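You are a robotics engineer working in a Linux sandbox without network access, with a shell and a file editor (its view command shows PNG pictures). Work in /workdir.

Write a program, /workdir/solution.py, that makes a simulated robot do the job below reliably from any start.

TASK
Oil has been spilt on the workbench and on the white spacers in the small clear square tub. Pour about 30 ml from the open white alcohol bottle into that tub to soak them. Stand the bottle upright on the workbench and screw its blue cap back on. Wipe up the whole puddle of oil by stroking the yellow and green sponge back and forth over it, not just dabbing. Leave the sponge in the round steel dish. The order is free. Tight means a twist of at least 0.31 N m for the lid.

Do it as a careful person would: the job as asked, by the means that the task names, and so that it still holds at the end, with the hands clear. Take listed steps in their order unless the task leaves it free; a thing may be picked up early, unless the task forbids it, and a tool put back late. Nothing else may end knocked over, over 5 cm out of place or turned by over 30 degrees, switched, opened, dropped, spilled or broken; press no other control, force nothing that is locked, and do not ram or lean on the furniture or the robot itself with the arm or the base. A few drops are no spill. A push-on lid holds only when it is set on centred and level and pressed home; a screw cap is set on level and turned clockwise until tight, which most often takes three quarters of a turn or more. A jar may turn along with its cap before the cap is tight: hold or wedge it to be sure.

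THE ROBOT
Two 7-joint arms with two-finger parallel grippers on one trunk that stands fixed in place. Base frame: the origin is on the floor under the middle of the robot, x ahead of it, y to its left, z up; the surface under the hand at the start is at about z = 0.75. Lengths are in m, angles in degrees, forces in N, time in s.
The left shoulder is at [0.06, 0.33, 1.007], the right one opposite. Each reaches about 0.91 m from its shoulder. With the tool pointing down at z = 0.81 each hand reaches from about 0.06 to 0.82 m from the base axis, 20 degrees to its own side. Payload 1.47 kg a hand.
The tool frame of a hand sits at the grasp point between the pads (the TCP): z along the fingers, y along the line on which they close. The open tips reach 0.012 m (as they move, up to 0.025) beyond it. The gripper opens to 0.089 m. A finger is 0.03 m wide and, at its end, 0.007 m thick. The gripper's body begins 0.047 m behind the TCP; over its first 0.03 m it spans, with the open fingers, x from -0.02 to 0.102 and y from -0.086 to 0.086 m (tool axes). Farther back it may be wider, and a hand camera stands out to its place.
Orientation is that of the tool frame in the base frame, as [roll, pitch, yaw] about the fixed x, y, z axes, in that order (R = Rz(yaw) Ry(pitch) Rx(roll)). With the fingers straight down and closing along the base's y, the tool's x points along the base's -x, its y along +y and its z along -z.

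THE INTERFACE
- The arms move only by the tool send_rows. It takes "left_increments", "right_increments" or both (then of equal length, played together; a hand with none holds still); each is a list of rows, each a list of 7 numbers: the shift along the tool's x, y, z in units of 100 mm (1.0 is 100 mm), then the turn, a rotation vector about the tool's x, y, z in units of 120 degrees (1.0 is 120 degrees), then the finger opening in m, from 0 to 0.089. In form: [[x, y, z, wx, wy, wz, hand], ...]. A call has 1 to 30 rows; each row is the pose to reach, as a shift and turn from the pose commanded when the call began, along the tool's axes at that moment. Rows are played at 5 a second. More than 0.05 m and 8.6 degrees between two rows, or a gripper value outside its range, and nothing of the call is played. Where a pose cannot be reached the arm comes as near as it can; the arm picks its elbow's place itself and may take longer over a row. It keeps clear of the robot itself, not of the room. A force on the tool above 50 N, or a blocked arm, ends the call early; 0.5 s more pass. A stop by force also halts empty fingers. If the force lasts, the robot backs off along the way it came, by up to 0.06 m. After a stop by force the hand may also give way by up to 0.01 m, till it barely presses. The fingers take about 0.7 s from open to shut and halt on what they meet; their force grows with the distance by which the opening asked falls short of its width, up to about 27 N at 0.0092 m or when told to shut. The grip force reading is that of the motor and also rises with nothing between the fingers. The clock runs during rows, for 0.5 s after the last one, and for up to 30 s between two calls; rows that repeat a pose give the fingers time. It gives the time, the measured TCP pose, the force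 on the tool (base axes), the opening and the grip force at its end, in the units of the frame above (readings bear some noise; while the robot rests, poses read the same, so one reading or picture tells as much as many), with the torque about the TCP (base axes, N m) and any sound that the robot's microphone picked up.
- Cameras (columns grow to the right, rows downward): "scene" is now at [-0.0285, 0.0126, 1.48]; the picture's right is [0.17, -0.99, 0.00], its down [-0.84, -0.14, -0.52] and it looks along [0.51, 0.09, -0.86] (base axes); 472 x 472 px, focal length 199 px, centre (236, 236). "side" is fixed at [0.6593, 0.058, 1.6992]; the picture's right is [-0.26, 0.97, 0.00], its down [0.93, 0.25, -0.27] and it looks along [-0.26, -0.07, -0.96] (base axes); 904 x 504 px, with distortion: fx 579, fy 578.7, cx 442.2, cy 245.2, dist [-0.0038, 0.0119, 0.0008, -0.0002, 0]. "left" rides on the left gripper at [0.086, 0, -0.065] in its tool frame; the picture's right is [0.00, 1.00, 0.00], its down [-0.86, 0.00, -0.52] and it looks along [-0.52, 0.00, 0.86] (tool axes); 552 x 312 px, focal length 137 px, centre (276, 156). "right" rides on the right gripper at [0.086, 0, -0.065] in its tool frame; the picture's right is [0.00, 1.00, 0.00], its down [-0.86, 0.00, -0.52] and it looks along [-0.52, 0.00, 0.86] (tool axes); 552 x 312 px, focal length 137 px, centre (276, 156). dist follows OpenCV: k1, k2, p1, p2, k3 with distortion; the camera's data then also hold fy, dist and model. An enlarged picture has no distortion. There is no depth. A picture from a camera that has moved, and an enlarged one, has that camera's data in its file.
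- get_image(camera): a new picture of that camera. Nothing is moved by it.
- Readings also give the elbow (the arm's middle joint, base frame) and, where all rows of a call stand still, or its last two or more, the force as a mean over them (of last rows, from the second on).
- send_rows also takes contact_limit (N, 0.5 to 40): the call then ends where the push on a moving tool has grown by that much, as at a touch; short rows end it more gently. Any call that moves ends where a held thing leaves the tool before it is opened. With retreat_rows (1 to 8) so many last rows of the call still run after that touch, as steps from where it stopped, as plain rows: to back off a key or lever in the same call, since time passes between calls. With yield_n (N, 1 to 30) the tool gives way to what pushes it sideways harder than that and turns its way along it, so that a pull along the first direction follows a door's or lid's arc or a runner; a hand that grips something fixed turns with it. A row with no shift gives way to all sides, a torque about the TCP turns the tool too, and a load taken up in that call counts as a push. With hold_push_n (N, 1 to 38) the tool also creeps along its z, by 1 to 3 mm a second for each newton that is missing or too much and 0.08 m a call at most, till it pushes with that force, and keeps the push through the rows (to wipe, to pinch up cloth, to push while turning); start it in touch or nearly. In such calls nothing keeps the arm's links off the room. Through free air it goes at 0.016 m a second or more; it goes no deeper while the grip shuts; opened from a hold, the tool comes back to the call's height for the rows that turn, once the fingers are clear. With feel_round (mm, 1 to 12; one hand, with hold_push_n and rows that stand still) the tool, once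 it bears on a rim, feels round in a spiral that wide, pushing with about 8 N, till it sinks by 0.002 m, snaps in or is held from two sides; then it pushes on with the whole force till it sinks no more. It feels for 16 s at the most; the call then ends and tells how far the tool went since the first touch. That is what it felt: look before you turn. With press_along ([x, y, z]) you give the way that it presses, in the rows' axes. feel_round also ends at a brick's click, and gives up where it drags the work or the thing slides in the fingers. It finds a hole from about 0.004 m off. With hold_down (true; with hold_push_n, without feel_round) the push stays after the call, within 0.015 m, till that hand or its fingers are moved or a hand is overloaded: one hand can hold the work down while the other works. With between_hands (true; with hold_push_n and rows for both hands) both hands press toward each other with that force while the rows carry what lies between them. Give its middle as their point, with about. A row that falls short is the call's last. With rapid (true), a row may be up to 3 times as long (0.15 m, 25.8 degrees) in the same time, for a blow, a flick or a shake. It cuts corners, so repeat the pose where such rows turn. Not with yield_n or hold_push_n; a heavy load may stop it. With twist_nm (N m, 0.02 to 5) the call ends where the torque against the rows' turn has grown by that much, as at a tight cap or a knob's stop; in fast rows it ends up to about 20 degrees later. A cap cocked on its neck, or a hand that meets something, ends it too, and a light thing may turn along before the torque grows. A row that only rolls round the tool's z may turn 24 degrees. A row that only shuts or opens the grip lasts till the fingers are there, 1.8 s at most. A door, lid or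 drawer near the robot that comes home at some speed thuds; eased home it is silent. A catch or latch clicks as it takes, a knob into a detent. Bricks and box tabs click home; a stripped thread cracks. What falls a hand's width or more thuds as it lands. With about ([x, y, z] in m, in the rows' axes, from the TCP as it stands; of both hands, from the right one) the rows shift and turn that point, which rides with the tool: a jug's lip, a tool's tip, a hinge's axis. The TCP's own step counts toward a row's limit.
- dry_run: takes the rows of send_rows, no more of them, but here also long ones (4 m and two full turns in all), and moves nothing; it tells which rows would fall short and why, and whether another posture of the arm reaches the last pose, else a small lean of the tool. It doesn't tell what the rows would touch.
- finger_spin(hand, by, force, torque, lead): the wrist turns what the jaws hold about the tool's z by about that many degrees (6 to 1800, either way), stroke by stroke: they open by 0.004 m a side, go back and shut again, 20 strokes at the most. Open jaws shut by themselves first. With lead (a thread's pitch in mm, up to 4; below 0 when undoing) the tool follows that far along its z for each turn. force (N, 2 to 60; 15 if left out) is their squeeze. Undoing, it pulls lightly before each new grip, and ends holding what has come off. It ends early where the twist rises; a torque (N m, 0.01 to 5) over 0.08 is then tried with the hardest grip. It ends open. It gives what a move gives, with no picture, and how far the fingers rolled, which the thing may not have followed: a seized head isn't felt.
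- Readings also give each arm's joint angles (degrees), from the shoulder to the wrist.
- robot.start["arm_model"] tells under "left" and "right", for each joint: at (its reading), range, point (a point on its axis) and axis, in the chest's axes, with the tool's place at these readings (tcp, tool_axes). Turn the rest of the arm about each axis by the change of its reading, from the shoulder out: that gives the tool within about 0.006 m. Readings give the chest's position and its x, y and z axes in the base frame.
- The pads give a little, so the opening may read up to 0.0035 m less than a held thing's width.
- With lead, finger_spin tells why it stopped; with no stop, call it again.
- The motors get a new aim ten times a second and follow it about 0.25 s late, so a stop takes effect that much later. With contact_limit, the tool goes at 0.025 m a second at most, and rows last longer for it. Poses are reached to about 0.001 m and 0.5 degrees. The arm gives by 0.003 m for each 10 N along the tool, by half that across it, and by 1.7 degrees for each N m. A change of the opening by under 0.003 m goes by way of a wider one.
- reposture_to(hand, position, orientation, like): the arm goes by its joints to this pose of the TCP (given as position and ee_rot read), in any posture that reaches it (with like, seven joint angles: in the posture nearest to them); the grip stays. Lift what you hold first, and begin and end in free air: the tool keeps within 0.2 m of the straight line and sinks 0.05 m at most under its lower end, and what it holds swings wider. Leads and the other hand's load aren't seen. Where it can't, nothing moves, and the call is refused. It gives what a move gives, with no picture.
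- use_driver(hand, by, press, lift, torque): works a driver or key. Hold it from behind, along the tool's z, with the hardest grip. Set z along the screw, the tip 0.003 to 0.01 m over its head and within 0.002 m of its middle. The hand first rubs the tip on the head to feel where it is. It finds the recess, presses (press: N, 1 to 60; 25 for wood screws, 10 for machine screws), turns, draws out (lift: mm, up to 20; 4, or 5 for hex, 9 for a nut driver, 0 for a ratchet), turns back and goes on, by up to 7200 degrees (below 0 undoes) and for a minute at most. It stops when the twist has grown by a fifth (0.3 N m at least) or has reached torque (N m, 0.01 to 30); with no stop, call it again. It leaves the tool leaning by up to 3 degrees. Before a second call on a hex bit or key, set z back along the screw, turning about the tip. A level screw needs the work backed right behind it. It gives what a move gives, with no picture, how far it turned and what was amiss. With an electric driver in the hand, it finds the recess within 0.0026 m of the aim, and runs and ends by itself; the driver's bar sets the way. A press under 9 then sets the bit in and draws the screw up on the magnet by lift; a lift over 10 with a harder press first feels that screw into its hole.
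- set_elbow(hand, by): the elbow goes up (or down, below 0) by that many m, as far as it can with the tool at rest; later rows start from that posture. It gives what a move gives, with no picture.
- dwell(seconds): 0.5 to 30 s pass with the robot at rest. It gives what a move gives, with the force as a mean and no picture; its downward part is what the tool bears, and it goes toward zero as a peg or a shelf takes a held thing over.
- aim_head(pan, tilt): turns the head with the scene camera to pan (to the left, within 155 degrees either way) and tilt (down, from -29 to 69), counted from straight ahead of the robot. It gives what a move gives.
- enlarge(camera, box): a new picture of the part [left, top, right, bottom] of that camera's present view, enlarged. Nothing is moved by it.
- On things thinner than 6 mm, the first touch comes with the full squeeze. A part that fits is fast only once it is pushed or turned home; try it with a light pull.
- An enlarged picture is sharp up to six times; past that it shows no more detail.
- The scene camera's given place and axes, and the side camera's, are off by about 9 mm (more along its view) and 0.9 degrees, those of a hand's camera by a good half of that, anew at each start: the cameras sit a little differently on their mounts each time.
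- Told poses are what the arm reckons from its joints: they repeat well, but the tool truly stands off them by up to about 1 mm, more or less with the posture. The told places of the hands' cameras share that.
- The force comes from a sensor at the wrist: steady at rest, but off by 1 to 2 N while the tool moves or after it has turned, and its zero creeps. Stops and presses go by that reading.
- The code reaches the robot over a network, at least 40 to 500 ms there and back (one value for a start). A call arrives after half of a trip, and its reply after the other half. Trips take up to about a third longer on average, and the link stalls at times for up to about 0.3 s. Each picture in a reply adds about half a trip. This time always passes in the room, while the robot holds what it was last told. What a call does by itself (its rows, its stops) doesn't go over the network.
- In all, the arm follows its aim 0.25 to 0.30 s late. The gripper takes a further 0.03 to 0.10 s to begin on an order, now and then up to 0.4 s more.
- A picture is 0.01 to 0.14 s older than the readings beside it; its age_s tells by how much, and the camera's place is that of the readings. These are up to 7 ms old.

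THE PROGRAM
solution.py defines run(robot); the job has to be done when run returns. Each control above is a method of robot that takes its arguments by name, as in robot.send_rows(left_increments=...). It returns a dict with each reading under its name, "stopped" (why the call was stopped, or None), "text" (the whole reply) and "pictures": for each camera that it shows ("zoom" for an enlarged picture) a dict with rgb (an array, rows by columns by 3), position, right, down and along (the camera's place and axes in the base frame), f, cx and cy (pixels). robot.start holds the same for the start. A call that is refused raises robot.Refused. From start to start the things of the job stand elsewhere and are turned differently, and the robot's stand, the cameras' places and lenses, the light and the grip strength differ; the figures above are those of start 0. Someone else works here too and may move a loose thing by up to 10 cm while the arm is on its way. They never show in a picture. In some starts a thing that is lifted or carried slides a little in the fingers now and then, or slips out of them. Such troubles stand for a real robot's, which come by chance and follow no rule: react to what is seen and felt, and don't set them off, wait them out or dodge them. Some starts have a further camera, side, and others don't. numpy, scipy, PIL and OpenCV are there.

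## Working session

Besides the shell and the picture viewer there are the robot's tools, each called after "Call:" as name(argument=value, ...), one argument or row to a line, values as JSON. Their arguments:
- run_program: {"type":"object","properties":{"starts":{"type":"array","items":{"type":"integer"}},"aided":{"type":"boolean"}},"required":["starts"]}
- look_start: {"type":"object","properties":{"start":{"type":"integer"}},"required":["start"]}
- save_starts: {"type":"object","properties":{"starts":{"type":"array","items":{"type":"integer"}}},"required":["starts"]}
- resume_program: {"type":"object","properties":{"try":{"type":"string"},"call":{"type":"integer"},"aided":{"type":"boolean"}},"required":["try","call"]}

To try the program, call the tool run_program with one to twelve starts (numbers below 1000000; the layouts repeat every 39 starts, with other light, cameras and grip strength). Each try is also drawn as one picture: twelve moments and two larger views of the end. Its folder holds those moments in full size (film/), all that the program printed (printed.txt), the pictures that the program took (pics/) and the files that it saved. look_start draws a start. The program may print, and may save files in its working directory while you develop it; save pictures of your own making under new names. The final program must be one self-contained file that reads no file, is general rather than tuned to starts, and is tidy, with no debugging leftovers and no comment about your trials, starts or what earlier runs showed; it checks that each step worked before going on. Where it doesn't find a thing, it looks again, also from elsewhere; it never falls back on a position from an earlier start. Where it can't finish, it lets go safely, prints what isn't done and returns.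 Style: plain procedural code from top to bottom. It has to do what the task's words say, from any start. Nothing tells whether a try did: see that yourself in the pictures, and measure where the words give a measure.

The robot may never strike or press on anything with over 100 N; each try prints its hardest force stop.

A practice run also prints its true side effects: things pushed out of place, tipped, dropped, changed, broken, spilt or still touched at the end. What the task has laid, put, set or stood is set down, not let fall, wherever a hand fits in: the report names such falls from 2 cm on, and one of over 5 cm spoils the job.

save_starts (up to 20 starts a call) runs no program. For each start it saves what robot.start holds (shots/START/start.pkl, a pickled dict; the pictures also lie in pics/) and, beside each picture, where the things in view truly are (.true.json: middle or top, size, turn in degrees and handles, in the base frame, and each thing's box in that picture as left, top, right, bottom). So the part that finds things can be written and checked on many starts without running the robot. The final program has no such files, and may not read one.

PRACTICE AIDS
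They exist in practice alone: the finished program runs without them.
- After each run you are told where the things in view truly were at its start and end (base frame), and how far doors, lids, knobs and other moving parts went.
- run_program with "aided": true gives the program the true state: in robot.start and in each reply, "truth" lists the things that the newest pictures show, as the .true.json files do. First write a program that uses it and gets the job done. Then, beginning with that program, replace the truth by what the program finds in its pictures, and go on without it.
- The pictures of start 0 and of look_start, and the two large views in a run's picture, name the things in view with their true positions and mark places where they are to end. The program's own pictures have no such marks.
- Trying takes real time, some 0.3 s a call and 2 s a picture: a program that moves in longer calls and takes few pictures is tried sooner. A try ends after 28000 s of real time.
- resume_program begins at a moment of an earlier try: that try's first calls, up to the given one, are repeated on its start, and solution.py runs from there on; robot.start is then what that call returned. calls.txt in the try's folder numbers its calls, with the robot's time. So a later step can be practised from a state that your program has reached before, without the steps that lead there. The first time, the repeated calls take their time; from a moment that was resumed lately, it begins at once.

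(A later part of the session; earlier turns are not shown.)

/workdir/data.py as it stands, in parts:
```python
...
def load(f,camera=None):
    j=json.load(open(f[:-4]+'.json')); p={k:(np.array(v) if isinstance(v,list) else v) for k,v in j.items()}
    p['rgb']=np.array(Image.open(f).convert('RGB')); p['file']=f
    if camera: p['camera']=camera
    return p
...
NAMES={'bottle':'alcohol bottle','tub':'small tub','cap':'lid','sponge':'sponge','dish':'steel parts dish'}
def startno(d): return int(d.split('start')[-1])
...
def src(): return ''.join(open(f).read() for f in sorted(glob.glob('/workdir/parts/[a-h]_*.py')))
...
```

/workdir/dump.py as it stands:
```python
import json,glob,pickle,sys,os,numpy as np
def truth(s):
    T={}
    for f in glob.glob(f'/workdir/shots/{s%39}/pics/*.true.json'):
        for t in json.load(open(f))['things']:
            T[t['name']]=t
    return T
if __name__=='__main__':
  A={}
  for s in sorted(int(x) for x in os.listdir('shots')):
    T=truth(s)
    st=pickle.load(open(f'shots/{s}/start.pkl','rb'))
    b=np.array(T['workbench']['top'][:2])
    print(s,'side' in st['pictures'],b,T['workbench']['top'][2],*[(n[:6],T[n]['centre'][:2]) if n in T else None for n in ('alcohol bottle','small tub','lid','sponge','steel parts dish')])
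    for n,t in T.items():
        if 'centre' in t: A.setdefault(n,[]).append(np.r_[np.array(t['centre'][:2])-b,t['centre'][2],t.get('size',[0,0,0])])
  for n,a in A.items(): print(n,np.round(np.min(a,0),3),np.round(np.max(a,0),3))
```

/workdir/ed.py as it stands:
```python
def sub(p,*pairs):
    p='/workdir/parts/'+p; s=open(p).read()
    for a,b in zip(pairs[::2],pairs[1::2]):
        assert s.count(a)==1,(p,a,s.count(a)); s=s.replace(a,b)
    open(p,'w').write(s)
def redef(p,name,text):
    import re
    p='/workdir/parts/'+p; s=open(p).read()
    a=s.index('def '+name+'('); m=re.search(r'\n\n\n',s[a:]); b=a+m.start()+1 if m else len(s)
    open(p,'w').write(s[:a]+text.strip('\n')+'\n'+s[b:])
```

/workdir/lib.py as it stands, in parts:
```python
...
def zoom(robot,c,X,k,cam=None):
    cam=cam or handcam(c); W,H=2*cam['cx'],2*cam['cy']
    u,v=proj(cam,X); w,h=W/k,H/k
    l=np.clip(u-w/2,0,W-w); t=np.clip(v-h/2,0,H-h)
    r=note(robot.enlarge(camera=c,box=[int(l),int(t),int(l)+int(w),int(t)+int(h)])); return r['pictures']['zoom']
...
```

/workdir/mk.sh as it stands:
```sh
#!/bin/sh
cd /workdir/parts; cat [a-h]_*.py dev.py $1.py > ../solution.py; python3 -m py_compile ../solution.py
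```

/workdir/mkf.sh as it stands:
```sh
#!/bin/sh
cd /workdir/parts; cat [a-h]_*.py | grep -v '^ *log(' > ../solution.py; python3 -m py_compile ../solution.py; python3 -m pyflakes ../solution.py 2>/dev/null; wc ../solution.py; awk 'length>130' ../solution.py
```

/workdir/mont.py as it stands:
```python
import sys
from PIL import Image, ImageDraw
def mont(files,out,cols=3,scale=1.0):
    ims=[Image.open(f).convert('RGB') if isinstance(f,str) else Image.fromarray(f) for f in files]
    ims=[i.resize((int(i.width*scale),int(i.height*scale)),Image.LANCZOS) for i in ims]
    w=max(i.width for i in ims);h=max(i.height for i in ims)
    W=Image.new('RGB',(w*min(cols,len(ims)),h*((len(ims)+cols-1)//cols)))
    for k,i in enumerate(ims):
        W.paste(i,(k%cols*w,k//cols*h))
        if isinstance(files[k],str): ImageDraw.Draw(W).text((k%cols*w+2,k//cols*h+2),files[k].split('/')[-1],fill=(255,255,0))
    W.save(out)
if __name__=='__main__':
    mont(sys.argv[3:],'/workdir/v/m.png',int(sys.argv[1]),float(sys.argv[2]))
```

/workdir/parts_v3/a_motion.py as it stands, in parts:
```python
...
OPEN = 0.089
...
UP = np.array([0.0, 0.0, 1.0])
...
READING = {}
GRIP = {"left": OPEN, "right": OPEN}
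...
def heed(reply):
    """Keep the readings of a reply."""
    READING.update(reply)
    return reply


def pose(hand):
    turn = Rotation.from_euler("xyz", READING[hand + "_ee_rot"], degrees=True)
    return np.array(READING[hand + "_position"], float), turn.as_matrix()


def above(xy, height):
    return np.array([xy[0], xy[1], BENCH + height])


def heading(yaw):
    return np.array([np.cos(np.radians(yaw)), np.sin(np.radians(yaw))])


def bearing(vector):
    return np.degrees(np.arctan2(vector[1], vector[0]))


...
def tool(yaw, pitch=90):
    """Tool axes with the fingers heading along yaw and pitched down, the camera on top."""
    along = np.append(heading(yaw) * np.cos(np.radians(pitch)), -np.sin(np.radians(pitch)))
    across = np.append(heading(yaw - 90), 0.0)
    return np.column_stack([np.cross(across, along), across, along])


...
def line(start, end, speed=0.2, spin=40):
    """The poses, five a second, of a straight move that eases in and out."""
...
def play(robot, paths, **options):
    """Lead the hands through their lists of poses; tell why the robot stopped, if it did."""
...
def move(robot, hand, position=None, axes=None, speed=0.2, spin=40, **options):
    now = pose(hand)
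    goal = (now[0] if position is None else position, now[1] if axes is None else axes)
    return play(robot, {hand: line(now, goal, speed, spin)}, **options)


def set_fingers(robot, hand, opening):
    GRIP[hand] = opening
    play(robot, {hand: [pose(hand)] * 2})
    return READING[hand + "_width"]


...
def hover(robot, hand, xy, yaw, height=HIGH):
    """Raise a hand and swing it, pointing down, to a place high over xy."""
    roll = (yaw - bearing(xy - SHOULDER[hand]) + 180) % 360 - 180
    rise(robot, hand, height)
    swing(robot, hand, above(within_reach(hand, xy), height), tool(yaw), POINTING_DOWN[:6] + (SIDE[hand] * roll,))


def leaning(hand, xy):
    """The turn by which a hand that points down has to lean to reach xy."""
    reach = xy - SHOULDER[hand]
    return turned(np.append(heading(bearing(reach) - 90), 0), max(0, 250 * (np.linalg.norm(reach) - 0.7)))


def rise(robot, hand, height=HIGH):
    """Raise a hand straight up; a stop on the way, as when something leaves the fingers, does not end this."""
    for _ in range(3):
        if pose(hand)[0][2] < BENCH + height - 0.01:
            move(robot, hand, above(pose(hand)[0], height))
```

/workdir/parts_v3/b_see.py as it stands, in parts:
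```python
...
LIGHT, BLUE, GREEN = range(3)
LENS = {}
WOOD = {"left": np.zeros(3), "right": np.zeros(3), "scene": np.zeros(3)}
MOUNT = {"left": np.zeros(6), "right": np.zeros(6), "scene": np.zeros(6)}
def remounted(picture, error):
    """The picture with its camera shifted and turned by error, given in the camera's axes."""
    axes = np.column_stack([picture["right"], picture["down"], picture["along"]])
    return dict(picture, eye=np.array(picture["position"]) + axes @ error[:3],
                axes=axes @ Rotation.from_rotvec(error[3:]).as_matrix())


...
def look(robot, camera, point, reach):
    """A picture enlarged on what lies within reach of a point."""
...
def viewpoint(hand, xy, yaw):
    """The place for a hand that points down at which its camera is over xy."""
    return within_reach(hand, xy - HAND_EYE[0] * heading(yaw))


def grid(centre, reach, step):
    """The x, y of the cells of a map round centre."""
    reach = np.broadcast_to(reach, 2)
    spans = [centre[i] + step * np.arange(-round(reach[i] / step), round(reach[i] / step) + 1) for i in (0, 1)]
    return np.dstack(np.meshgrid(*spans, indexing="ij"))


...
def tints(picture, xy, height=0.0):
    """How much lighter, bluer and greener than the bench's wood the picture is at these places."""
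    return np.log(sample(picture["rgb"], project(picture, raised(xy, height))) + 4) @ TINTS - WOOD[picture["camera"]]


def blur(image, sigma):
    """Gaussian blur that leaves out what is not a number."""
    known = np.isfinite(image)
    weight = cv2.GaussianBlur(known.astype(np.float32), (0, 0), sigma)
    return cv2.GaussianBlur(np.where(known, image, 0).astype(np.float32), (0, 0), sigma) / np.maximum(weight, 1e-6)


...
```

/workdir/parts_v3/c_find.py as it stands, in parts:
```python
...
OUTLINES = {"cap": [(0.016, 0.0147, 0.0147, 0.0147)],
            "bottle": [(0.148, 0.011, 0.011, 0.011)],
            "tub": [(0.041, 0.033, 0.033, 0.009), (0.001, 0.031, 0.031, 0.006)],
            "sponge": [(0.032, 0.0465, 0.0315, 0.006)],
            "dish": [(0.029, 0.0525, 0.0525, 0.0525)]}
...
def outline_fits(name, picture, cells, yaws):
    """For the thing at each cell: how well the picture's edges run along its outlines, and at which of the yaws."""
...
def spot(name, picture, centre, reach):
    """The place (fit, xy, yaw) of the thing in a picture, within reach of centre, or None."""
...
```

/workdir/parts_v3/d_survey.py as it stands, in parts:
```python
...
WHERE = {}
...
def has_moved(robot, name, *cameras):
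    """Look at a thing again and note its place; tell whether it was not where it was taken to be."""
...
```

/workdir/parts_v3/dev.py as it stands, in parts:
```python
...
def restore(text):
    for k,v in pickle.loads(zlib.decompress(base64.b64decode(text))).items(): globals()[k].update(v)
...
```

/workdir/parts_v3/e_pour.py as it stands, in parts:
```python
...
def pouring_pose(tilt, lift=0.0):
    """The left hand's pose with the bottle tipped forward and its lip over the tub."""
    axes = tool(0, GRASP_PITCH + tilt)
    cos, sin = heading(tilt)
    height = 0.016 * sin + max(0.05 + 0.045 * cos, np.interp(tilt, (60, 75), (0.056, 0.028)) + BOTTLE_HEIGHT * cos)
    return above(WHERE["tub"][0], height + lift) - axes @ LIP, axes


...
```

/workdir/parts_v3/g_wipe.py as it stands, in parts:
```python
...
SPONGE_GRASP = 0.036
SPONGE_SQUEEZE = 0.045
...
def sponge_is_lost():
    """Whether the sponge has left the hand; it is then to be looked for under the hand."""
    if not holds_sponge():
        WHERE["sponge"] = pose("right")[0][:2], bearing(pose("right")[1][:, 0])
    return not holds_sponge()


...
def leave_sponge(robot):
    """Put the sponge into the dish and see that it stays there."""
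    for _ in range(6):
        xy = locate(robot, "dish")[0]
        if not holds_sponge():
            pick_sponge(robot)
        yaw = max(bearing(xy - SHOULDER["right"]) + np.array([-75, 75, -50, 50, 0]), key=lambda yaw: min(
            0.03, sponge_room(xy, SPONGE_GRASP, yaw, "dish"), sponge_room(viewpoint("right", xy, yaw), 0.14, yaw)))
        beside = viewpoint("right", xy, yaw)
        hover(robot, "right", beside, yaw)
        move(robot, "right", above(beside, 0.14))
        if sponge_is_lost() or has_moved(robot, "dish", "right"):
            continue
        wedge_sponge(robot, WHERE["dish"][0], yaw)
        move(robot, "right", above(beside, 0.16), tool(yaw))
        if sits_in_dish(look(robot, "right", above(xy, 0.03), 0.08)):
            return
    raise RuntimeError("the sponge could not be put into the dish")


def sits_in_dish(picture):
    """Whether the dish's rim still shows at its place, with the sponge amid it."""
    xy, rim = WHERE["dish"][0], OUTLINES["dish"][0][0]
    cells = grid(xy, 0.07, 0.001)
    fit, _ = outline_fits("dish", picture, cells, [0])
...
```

View /workdir/v/m.png

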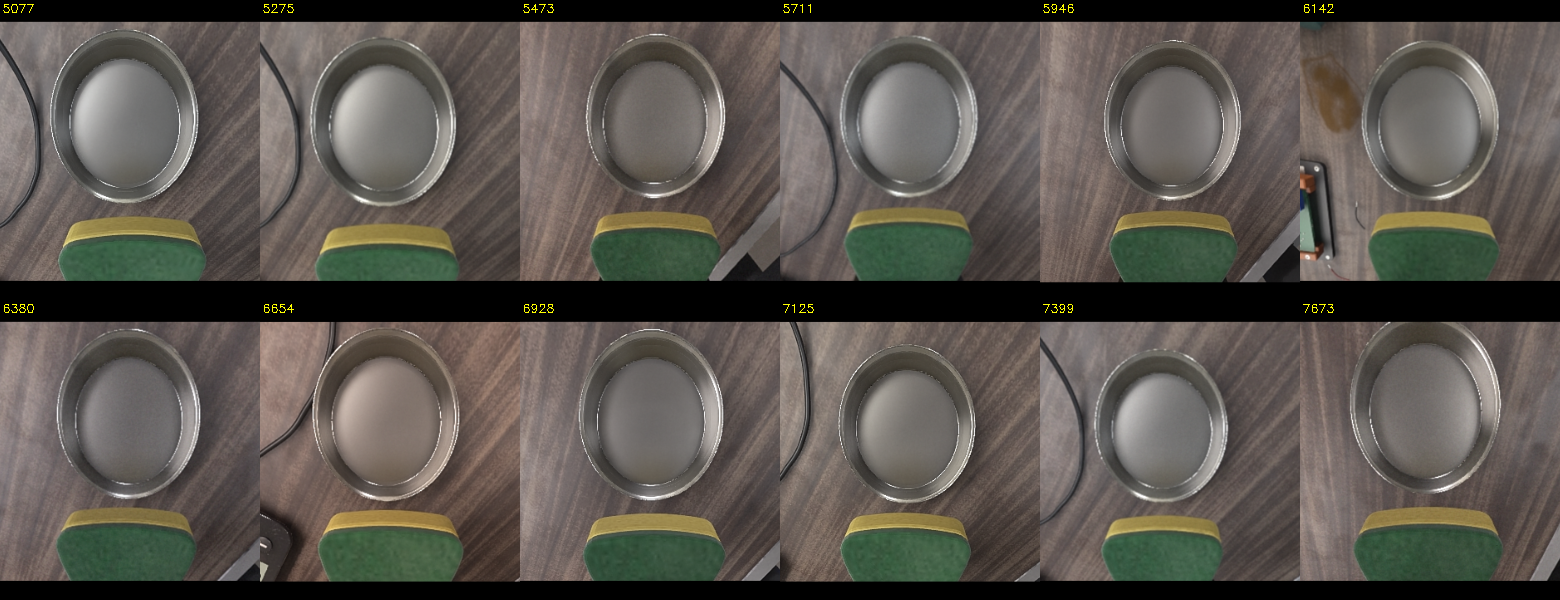

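```bash
cd /workdir; cat mkr.py; cat parts/s10.py | cut -c1-220; tail -14 runs/043_start6928/calls.txt | tr '\n' ';'; tail -14 runs/043_start6654/calls.txt | tr '\n' ';'; echo; cat > t28.py <<'EOF'
from data import *
import sys
def log(*a): pass
exec(src())
for d in sys.argv[1:]:
    a,b=pickle.load(open(d+'/mount.pkl','rb')); MOUNT.update(a); WOOD.update(b)
    p=remounted(load(sorted(glob.glob(d+'/pics/*zoom.png'))[-1],'right'),MOUNT['right'])
    xy=np.array(truth(startno(d)%39)[NAMES['dish']]['centre'][:2]); yaw=bearing(p['right'])+90
    cells=grid(xy,0.07,0.001)
    f,_=outline_fits('dish',p,cells,[0]); f[np.linalg.norm(cells-xy,axis=2)>0.012]=0; c=cells.reshape(-1,2)[f.argmax()]
    g=ndimage.binary_opening(blur(tints(p,cells,0.045)[...,GREEN],1)>0.2,iterations=3)
    r=np.linalg.norm(cells-c,axis=2)
    print(d[5:],'over %3d'%(g&(r>0.057)).sum(),'rmax %.1f'%(1000*r[g].max()),'area',g.sum(),'off %.1f'%(1000*(cells[g].mean(0)-c)@heading(yaw)))
EOF
python3 t28.py runs/043_* runs/040_*
```

```text
import sys,zlib,base64,subprocess
# mkr.py script statefile : dev build with a saved state
subprocess.run(['./mk.sh',sys.argv[1]])
open('solution.py','a').write('\nSTATE=%r\n'%base64.b64encode(zlib.compress(open(sys.argv[2],'rb').read())).decode())
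K=[0]
def see(robot):
    p,a=pose('left'); pic=look(robot,'left',p+a@(tool(0,35).T@[0,0,0.068]),0.03)
    o=mouth_offset(pic); pickle.dump((pic,dict(left_position=READING['left_position'],left_ee_rot=READING['left_ee_rot'])),open('mouth%02d.pkl'%K[0],'wb')); K[0]+=1
t0=tip
def tip(robot,tilts):
    r=t0(robot,tilts); see(robot); return r
f0=set_fingers
def set_fingers(robot,hand,o):
    r=f0(robot,hand,o)
    if o==0: see(robot)
    return r
w0=watch_tub
def watch_tub(robot): see(robot); w0(robot)
def main(robot):
    heed(robot.start); survey(robot); save(robot)
    pick_bottle(robot); see(robot); pour(robot); see(robot)
    xy = standing_place(); swing(robot, "left", above(xy, CARRY_HEIGHT), side_grasp(xy), POINTING_AHEAD); see(robot); release_bottle(robot)
    park(robot,'left'); cv2.imwrite('tub.png',look(robot,'left',above(WHERE['tub'][0],0),0.08)['rgb'][...,::-1])
161 372.3 s send_rows;162 375.3 s send_rows;163 377.7 s send_rows;164 378.9 s send_rows;165 379.7 s send_rows;166 381.1 s send_rows;167 382.1 s send_rows;168 387.7 s send_rows;169 388.9 s send_rows;170 394.5 s send_rows;171 396.1 s send_rows;172 396.2 s enlarge;173 397.7 s send_rows;174 399.9 s reposture_to;150 388.1 s send_rows;151 391.4 s send_rows;152 394.2 s send_rows;153 395.7 s send_rows;154 396.8 s send_rows;155 398.4 s send_rows;156 399.7 s send_rows;157 405.6 s send_rows;158 407.0 s send_rows;159 412.9 s send_rows;160 414.9 s send_rows;161 415.3 s enlarge;162 417.2 s send_rows;163 419.6 s reposture_to;
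043_start5077 over   0 rmax 51.5 area 6256 off 0.7
043_start5275 over   0 rmax 51.5 area 6191 off 0.8
043_start5473 over   0 rmax 53.6 area 6385 off -0.1
043_start5711 over   0 rmax 50.2 area 6148 off 0.4
043_start5946 over   0 rmax 51.5 area 6264 off 0.7
043_start6142 over   0 rmax 51.0 area 6163 off 0.5
043_start6380 over   0 rmax 53.3 area 6389 off 0.3
043_start6654 over 136 rmax 64.0 area 6993 off 5.1
043_start6928 over  60 rmax 60.0 area 6974 off -4.2
043_start7125 over   0 rmax 50.7 area 6224 off 0.1
043_start7399 over   0 rmax 51.7 area 6314 off 0.7
043_start7673 over   0 rmax 53.9 area 6321 off 1.2
040_start2880 over   0 rmax 52.0 area 6211 off -0.3
040_start2998 over   0 rmax 54.6 area 6288 off 2.2
040_start3116 over   0 rmax 51.0 area 6280 off 0.2
040_start3234 over   0 rmax 51.0 area 6404 off 0.4
040_start39037 over   0 rmax 53.0 area 6338 off -0.7
040_start548 over   0 rmax 54.7 area 6372 off 0.7
040_start8 over   0 rmax 51.1 area 6347 off 0.8
040_start806 over   0 rmax 52.0 area 6084 off -0.6
```

```bash
cd /workdir; cmp solution.py solution_v043.py && echo "solution.py is the validated build"; diff -rq parts parts_v3; ls -d runs/04[3-9]* | tail -3; grep -n "def wedge_sponge" -A 26 parts/g_wipe.py | tail -16
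```

```text
solution.py is the validated build
Only in parts: s12.py
runs/043_start7399
runs/043_start7673
runs/044_start11
139-    rocking = zip(np.linspace(0.065, SPONGE_GRASP, 40), 12 * np.sin(np.linspace(0, 8 * np.pi, 40)))
140-    play(robot, {"right": [over_dish(0.08), over_dish(0.07)] + [over_dish(*step) for step in rocking]})
141-    set_fingers(robot, "right", 0.072)
142-    WHERE["sponge"] = xy, yaw
143-    rise(robot, "right", 0.11)
144-    set_fingers(robot, "right", 0.03)
145-    for end in (-1, 1):
146-        clear, touching = (over_dish(height, ahead=0.028 * end) for height in (0.11, 0.07))
147-        tuck = line(clear, touching, speed=0.06) + line(touching, over_dish(0.05, ahead=0.016 * end), speed=0.02)
148-        move(robot, "right", *clear)
149-        play(robot, {"right": tuck + tuck[::-1] + [clear]})
150-    GRIP["right"] = OPEN
151-
152-
153-def leave_sponge(robot):
154-    """Put the sponge into the dish and see that it stays there."""
```

```bash
cd /workdir; cat > /tmp/e.py <<'EOF'
import sys; sys.path.insert(0,'/workdir')
from ed import *
sub('e_pour.py','above(WHERE["tub"][0], height + lift)','above(WHERE["tub"][0] + [0.003, 0], height + lift)')
redef('g_wipe.py','wedge_sponge','''
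def over_dish(yaw, height, rock=0, ahead=0):
    """The right hand's pose at this height over the dish."""
    xy = WHERE["dish"][0]
    lean = leaning("right", xy)
    return above(xy + ahead * heading(yaw), 0) + lean @ (height * UP), lean @ tool(yaw, 90 + rock)


def wedge_sponge(robot, yaw):
    """Squeeze the sponge and rock it down into the dish, which is a little too small for it; tell whether it got there."""
    move(robot, "right", *over_dish(yaw, 0.09))
    set_fingers(robot, "right", 0.028)
    if sponge_is_lost():
        return False
    rocking = zip(np.linspace(0.065, SPONGE_GRASP, 40), 12 * np.sin(np.linspace(0, 8 * np.pi, 40)))
    play(robot, {"right": [over_dish(yaw, *step) for step in ((0.08, 0), (0.07, 0), *rocking)]})
    set_fingers(robot, "right", 0.072)
    WHERE["sponge"] = WHERE["dish"][0], yaw
    rise(robot, "right", 0.11)
    return True


def tuck_sponge(robot, yaw, end):
    """Push the sponge's front end (1) or back end (-1) down into the dish with the fingertips."""
    set_fingers(robot, "right", 0.03)
    clear, touching = (over_dish(yaw, height, ahead=0.028 * end) for height in (0.11, 0.07))
    tuck = line(clear, touching, speed=0.06) + line(touching, over_dish(yaw, 0.05, ahead=0.016 * end), speed=0.02)
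    move(robot, "right", *clear)
    play(robot, {"right": tuck + tuck[::-1] + [clear]})


def look_at_dish(robot, yaw):
    GRIP["right"] = OPEN
    move(robot, "right", above(viewpoint("right", WHERE["dish"][0], yaw), 0.16), tool(yaw))
    return look(robot, "right", above(WHERE["dish"][0], 0.03), 0.08)


def jutting_end(picture, yaw):
    """The end of the sponge that juts out over the dish's rim: 1, -1, or 0 for none."""
    rim, radius, _, _ = OUTLINES["dish"][0]
    offsets = grid((0, 0), 0.07, 0.001)
    green = ndimage.binary_opening(tints(picture, WHERE["dish"][0] + offsets, rim + 0.016)[..., GREEN] > 0.2, iterations=3)
    jutting = offsets[green & (np.linalg.norm(offsets, axis=2) > radius + 0.004)]
    log('JUT', len(jutting), '%.1f' % (1000 * np.linalg.norm(offsets[green], axis=1).max(initial=0)))
    return np.sign(jutting.mean(axis=0) @ heading(yaw)) if len(jutting) > 10 else 0
''')
sub('g_wipe.py','''        beside = viewpoint("right", xy, yaw)
        hover(robot, "right", beside, yaw)
        move(robot, "right", above(beside, 0.14))
        if sponge_is_lost() or has_moved(robot, "dish", "right"):
            continue
        wedge_sponge(robot, WHERE["dish"][0], yaw)
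        move(robot, "right", above(beside, 0.16), tool(yaw))
        if sits_in_dish(look(robot, "right", above(xy, 0.03), 0.08)):
            return
''','''        beside = viewpoint("right", xy, yaw)
        hover(robot, "right", beside, yaw)
        move(robot, "right", above(beside, 0.14))
        if sponge_is_lost() or has_moved(robot, "dish", "right") or not wedge_sponge(robot, yaw):
            continue
        ends = [-1, 1]
        for _ in range(3):
            for end in ends:
                tuck_sponge(robot, yaw, end)
            picture = look_at_dish(robot, yaw)
            ends = [jutting_end(picture, yaw)]
            if ends == [0] or not sits_in_dish(picture):
                break
        if sits_in_dish(picture):
            return
''')
EOF
python3 /tmp/e.py
cat > parts/s13.py <<'EOF'
def main(robot):
    restore(STATE); heed(robot.start); yaw=bearing(pose('right')[1][:,0])
    for k in range(4):
        p=look_at_dish(robot,yaw); e=jutting_end(p,yaw); print(e,sits_in_dish(p))
        if not e or k==3: break
        tuck_sponge(robot,yaw,e)
EOF
cat > mkstate.py <<'EOF'
from data import *
import sys
def log(*a): pass
exec(src())
d=sys.argv[1]
a,b=pickle.load(open(d+'/mount.pkl','rb')); MOUNT.update(a); WOOD.update(b)
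p=remounted(load(sorted(glob.glob(d+'/pics/*zoom.png'))[-2],'right'),MOUNT['right'])
xy=np.array(truth(startno(d)%39)[NAMES['dish']]['centre'][:2]); WHERE['dish']=spot('dish',p,xy,0.02)[1:]; print(WHERE['dish'][0]-xy)
S=pickle.load(open(sorted(glob.glob('runs/040_start8/state*.pkl'))[0],'rb'))
L=load(d+'/pics/000_right.png'); L['rgb']*=0
pickle.dump(dict(MOUNT=MOUNT,WOOD=WOOD,WHERE=WHERE,READING=S['READING'],LENS={'right':L}),open('/tmp/state.pkl','wb'))
EOF
python3 mkstate.py runs/043_start6928; python3 mkr.py s13 /tmp/state.pkl
```

```text
[0.0002 0.0018]
```

Call:
resume_program(
  try="043_start6928",
  call=172,
)

```text
start 6928: the program ran to its end; ended at 399 s after 2 calls; force stops 0; side effects: none; picture: runs/045_start6928/film.png
truly, at the start (base frame, m): alcohol bottle middle [0.413, 0.341, 0.824], turned 80.0 degrees; small tub middle [0.515, 0.372, 0.771], turned 151.0 degrees; workbench top [0.72, -0.05, 0.75], turned -90.0 degrees; sponge middle [0.38, -0.15, 0.766]; steel parts dish middle [0.523, -0.237, 0.765], turned -88.0 degrees; lid middle [0.41, 0.14, 0.758], turned -90.0 degrees; nylon spacer middle [0.514, 0.37, 0.76], turned 151.0 degrees; nylon spacer middle [0.511, 0.388, 0.76], turned 151.0 degrees; nylon spacer middle [0.531, 0.376, 0.76], turned 151.0 degrees
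truly, at the end (base frame, m): alcohol bottle middle [0.523, 0.225, 0.824], turned 50.0 degrees; small tub middle [0.515, 0.372, 0.771], turned 151.0 degrees; workbench top [0.72, -0.05, 0.75], turned -90.0 degrees; sponge middle [0.524, -0.236, 0.781]; steel parts dish middle [0.523, -0.237, 0.765], turned -88.0 degrees; lid middle [0.523, 0.225, 0.894], turned 28.0 degrees; wire offcut middle [0.635, -0.21, 0.751], turned -69.0 degrees; wire offcut middle [0.664, -0.126, 0.751], turned -33.0 degrees; green motor driver board middle [0.7, -0.205, 0.775], turned -90.0 degrees; board holder middle [0.7, -0.205, 0.763], turned -90.0 degrees; sprung jaw of the board holder middle [0.7, -0.243, 0.769], slid to 0.0038 (shut 0.0, open 0.014); rotary tool switch middle [0.666, -0.393, 0.79], slid to 0.0 (shut 0.0, open 0.01); wire offcut middle [0.774, -0.139, 0.751], turned -19.0 degrees; iron cord middle [0.717, 0.04, 0.757]; rotary tool middle [0.665, -0.423, 0.767], turned -90.0 degrees; soldering iron middle [0.821, -0.07, 0.792], turned -90.0 degrees
truly, parts that move: sprung jaw of the board holder slides from 0 (shut) to 14 (open) mm: 3.8 at the start, 3.8 to 3.8 on the way, 3.8 at the end; rotary tool switch slides from 0 (shut) to 10 (open) mm: 0 at the start, 0 to 0 on the way, 0 at the end; sanding drum turns from 0 (shut) to 360 (open) degrees: -0 at the start, -0 to -0 on the way, -0 at the end; bench scale tare button slides from 0 (shut) to 2 (open) mm: -0 at the start, -0 to -0 on the way, -0 at the end; checker button slides from 0 (shut) to 2 (open) mm: -0 at the start, -0 to -0 on the way, -0 at the end; charger switch slides from 0 (shut) to 10 (open) mm: 0 at the start, 0 to 0 on the way, 0 at the end; top drawer unit drawer slides from 0 (shut) to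 455 (open) mm: 0 at the start, 0 to 0 on the way, 0 at the end
0 True
```

```bash
cd /workdir; grep enlarge runs/043_start6928/calls.txt | tail -2; cat > parts/s13.py <<'EOF'
OFF=(-0.009,0.0)
def main(robot):
    restore(STATE); heed(robot.start); yaw=bearing(pose('right')[1][:,0]); GRIP['right']=SPONGE_SQUEEZE
    true=WHERE['dish']; WHERE['dish']=true[0]+OFF[0]*heading(yaw)+OFF[1]*heading(yaw+90),0
    wedge_sponge(robot,yaw); WHERE['dish']=true
    for e in (-1,1): tuck_sponge(robot,yaw,e)
    for k in range(4):
        p=look_at_dish(robot,yaw); e=jutting_end(p,yaw); print(e,sits_in_dish(p))
        if not e or k==3: break
        tuck_sponge(robot,yaw,e)
EOF
python3 mkr.py s13 /tmp/state.pkl
```

```text
158 362.6 s enlarge
172 396.2 s enlarge
```

Call:
resume_program(
  try="043_start6928",
  call=160,
)

```text
start 6928: the program ran to its end; ended at 431 s after 30 calls; force stops 0; side effects: none; picture: runs/046_start6928/film.png
truly, at the start (base frame, m): alcohol bottle middle [0.413, 0.341, 0.824], turned 80.0 degrees; small tub middle [0.515, 0.372, 0.771], turned 151.0 degrees; workbench top [0.72, -0.05, 0.75], turned -90.0 degrees; sponge middle [0.38, -0.15, 0.766]; steel parts dish middle [0.523, -0.237, 0.765], turned -88.0 degrees; lid middle [0.41, 0.14, 0.758], turned -90.0 degrees; nylon spacer middle [0.514, 0.37, 0.76], turned 151.0 degrees; nylon spacer middle [0.511, 0.388, 0.76], turned 151.0 degrees; nylon spacer middle [0.531, 0.376, 0.76], turned 151.0 degrees
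truly, at the end (base frame, m): alcohol bottle middle [0.523, 0.225, 0.824], turned 50.0 degrees; small tub middle [0.515, 0.372, 0.771], turned 151.0 degrees; workbench top [0.72, -0.05, 0.75], turned -90.0 degrees; sponge middle [0.527, -0.232, 0.787]; steel parts dish middle [0.525, -0.233, 0.765], turned -89.0 degrees; lid middle [0.523, 0.225, 0.894], turned 28.0 degrees; wire offcut middle [0.635, -0.21, 0.751], turned -69.0 degrees; wire offcut middle [0.664, -0.126, 0.751], turned -33.0 degrees; green motor driver board middle [0.7, -0.205, 0.775], turned -90.0 degrees; board holder middle [0.7, -0.205, 0.763], turned -90.0 degrees; sprung jaw of the board holder middle [0.7, -0.243, 0.769], slid to 0.0038 (shut 0.0, open 0.014); rotary tool switch middle [0.666, -0.393, 0.79], slid to 0.0 (shut 0.0, open 0.01); wire offcut middle [0.774, -0.139, 0.751], turned -19.0 degrees; iron cord middle [0.717, 0.04, 0.757]; rotary tool middle [0.665, -0.423, 0.767], turned -90.0 degrees; soldering iron middle [0.821, -0.07, 0.792], turned -90.0 degrees
truly, parts that move: sprung jaw of the board holder slides from 0 (shut) to 14 (open) mm: 3.8 at the start, 3.8 to 3.8 on the way, 3.8 at the end; rotary tool switch slides from 0 (shut) to 10 (open) mm: 0 at the start, 0 to 0 on the way, 0 at the end; sanding drum turns from 0 (shut) to 360 (open) degrees: -0 at the start, -0 to -0 on the way, -0 at the end; bench scale tare button slides from 0 (shut) to 2 (open) mm: -0 at the start, -0 to -0 on the way, -0 at the end; checker button slides from 0 (shut) to 2 (open) mm: -0 at the start, -0 to -0 on the way, -0 at the end; charger switch slides from 0 (shut) to 10 (open) mm: 0 at the start, 0 to 0 on the way, 0 at the end; top drawer unit drawer slides from 0 (shut) to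 455 (open) mm: 0 at the start, 0 to 0 on the way, 0 at the end
-1.0 True
-1.0 True
-1.0 True
-1.0 True
```

```bash
cd /workdir; cp solution_v043.py solution.py; grep JUT runs/046_start6928/log.txt | tr '\n' ' '; python3 mont.py 4 0.6 runs/046_start6928/pics/*zoom.png
```

```text
JUT 545 69.4 JUT 345 66.5 JUT 121 63.5 JUT 43 60.3 
```

View /workdir/v/m.png

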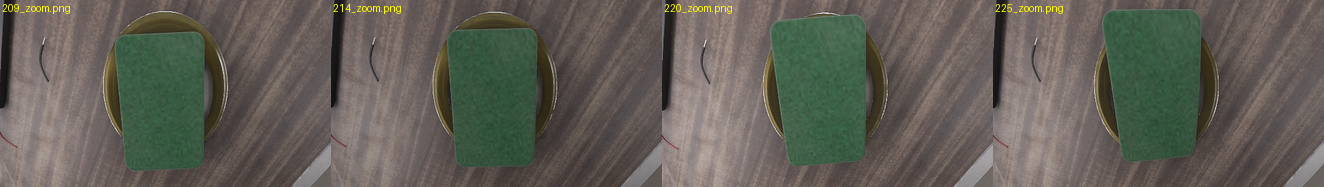

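```bash
cd /workdir; cp parts_v3/g_wipe.py parts/g_wipe.py; ./mkf.sh; diff solution_v043.py solution.py
```

```text
 1143  6166 51677 ../solution.py
621c621
<     return above(WHERE["tub"][0], height + lift) - axes @ LIP, axes
---
>     return above(WHERE["tub"][0] + [0.003, 0], height + lift) - axes @ LIP, axes
```

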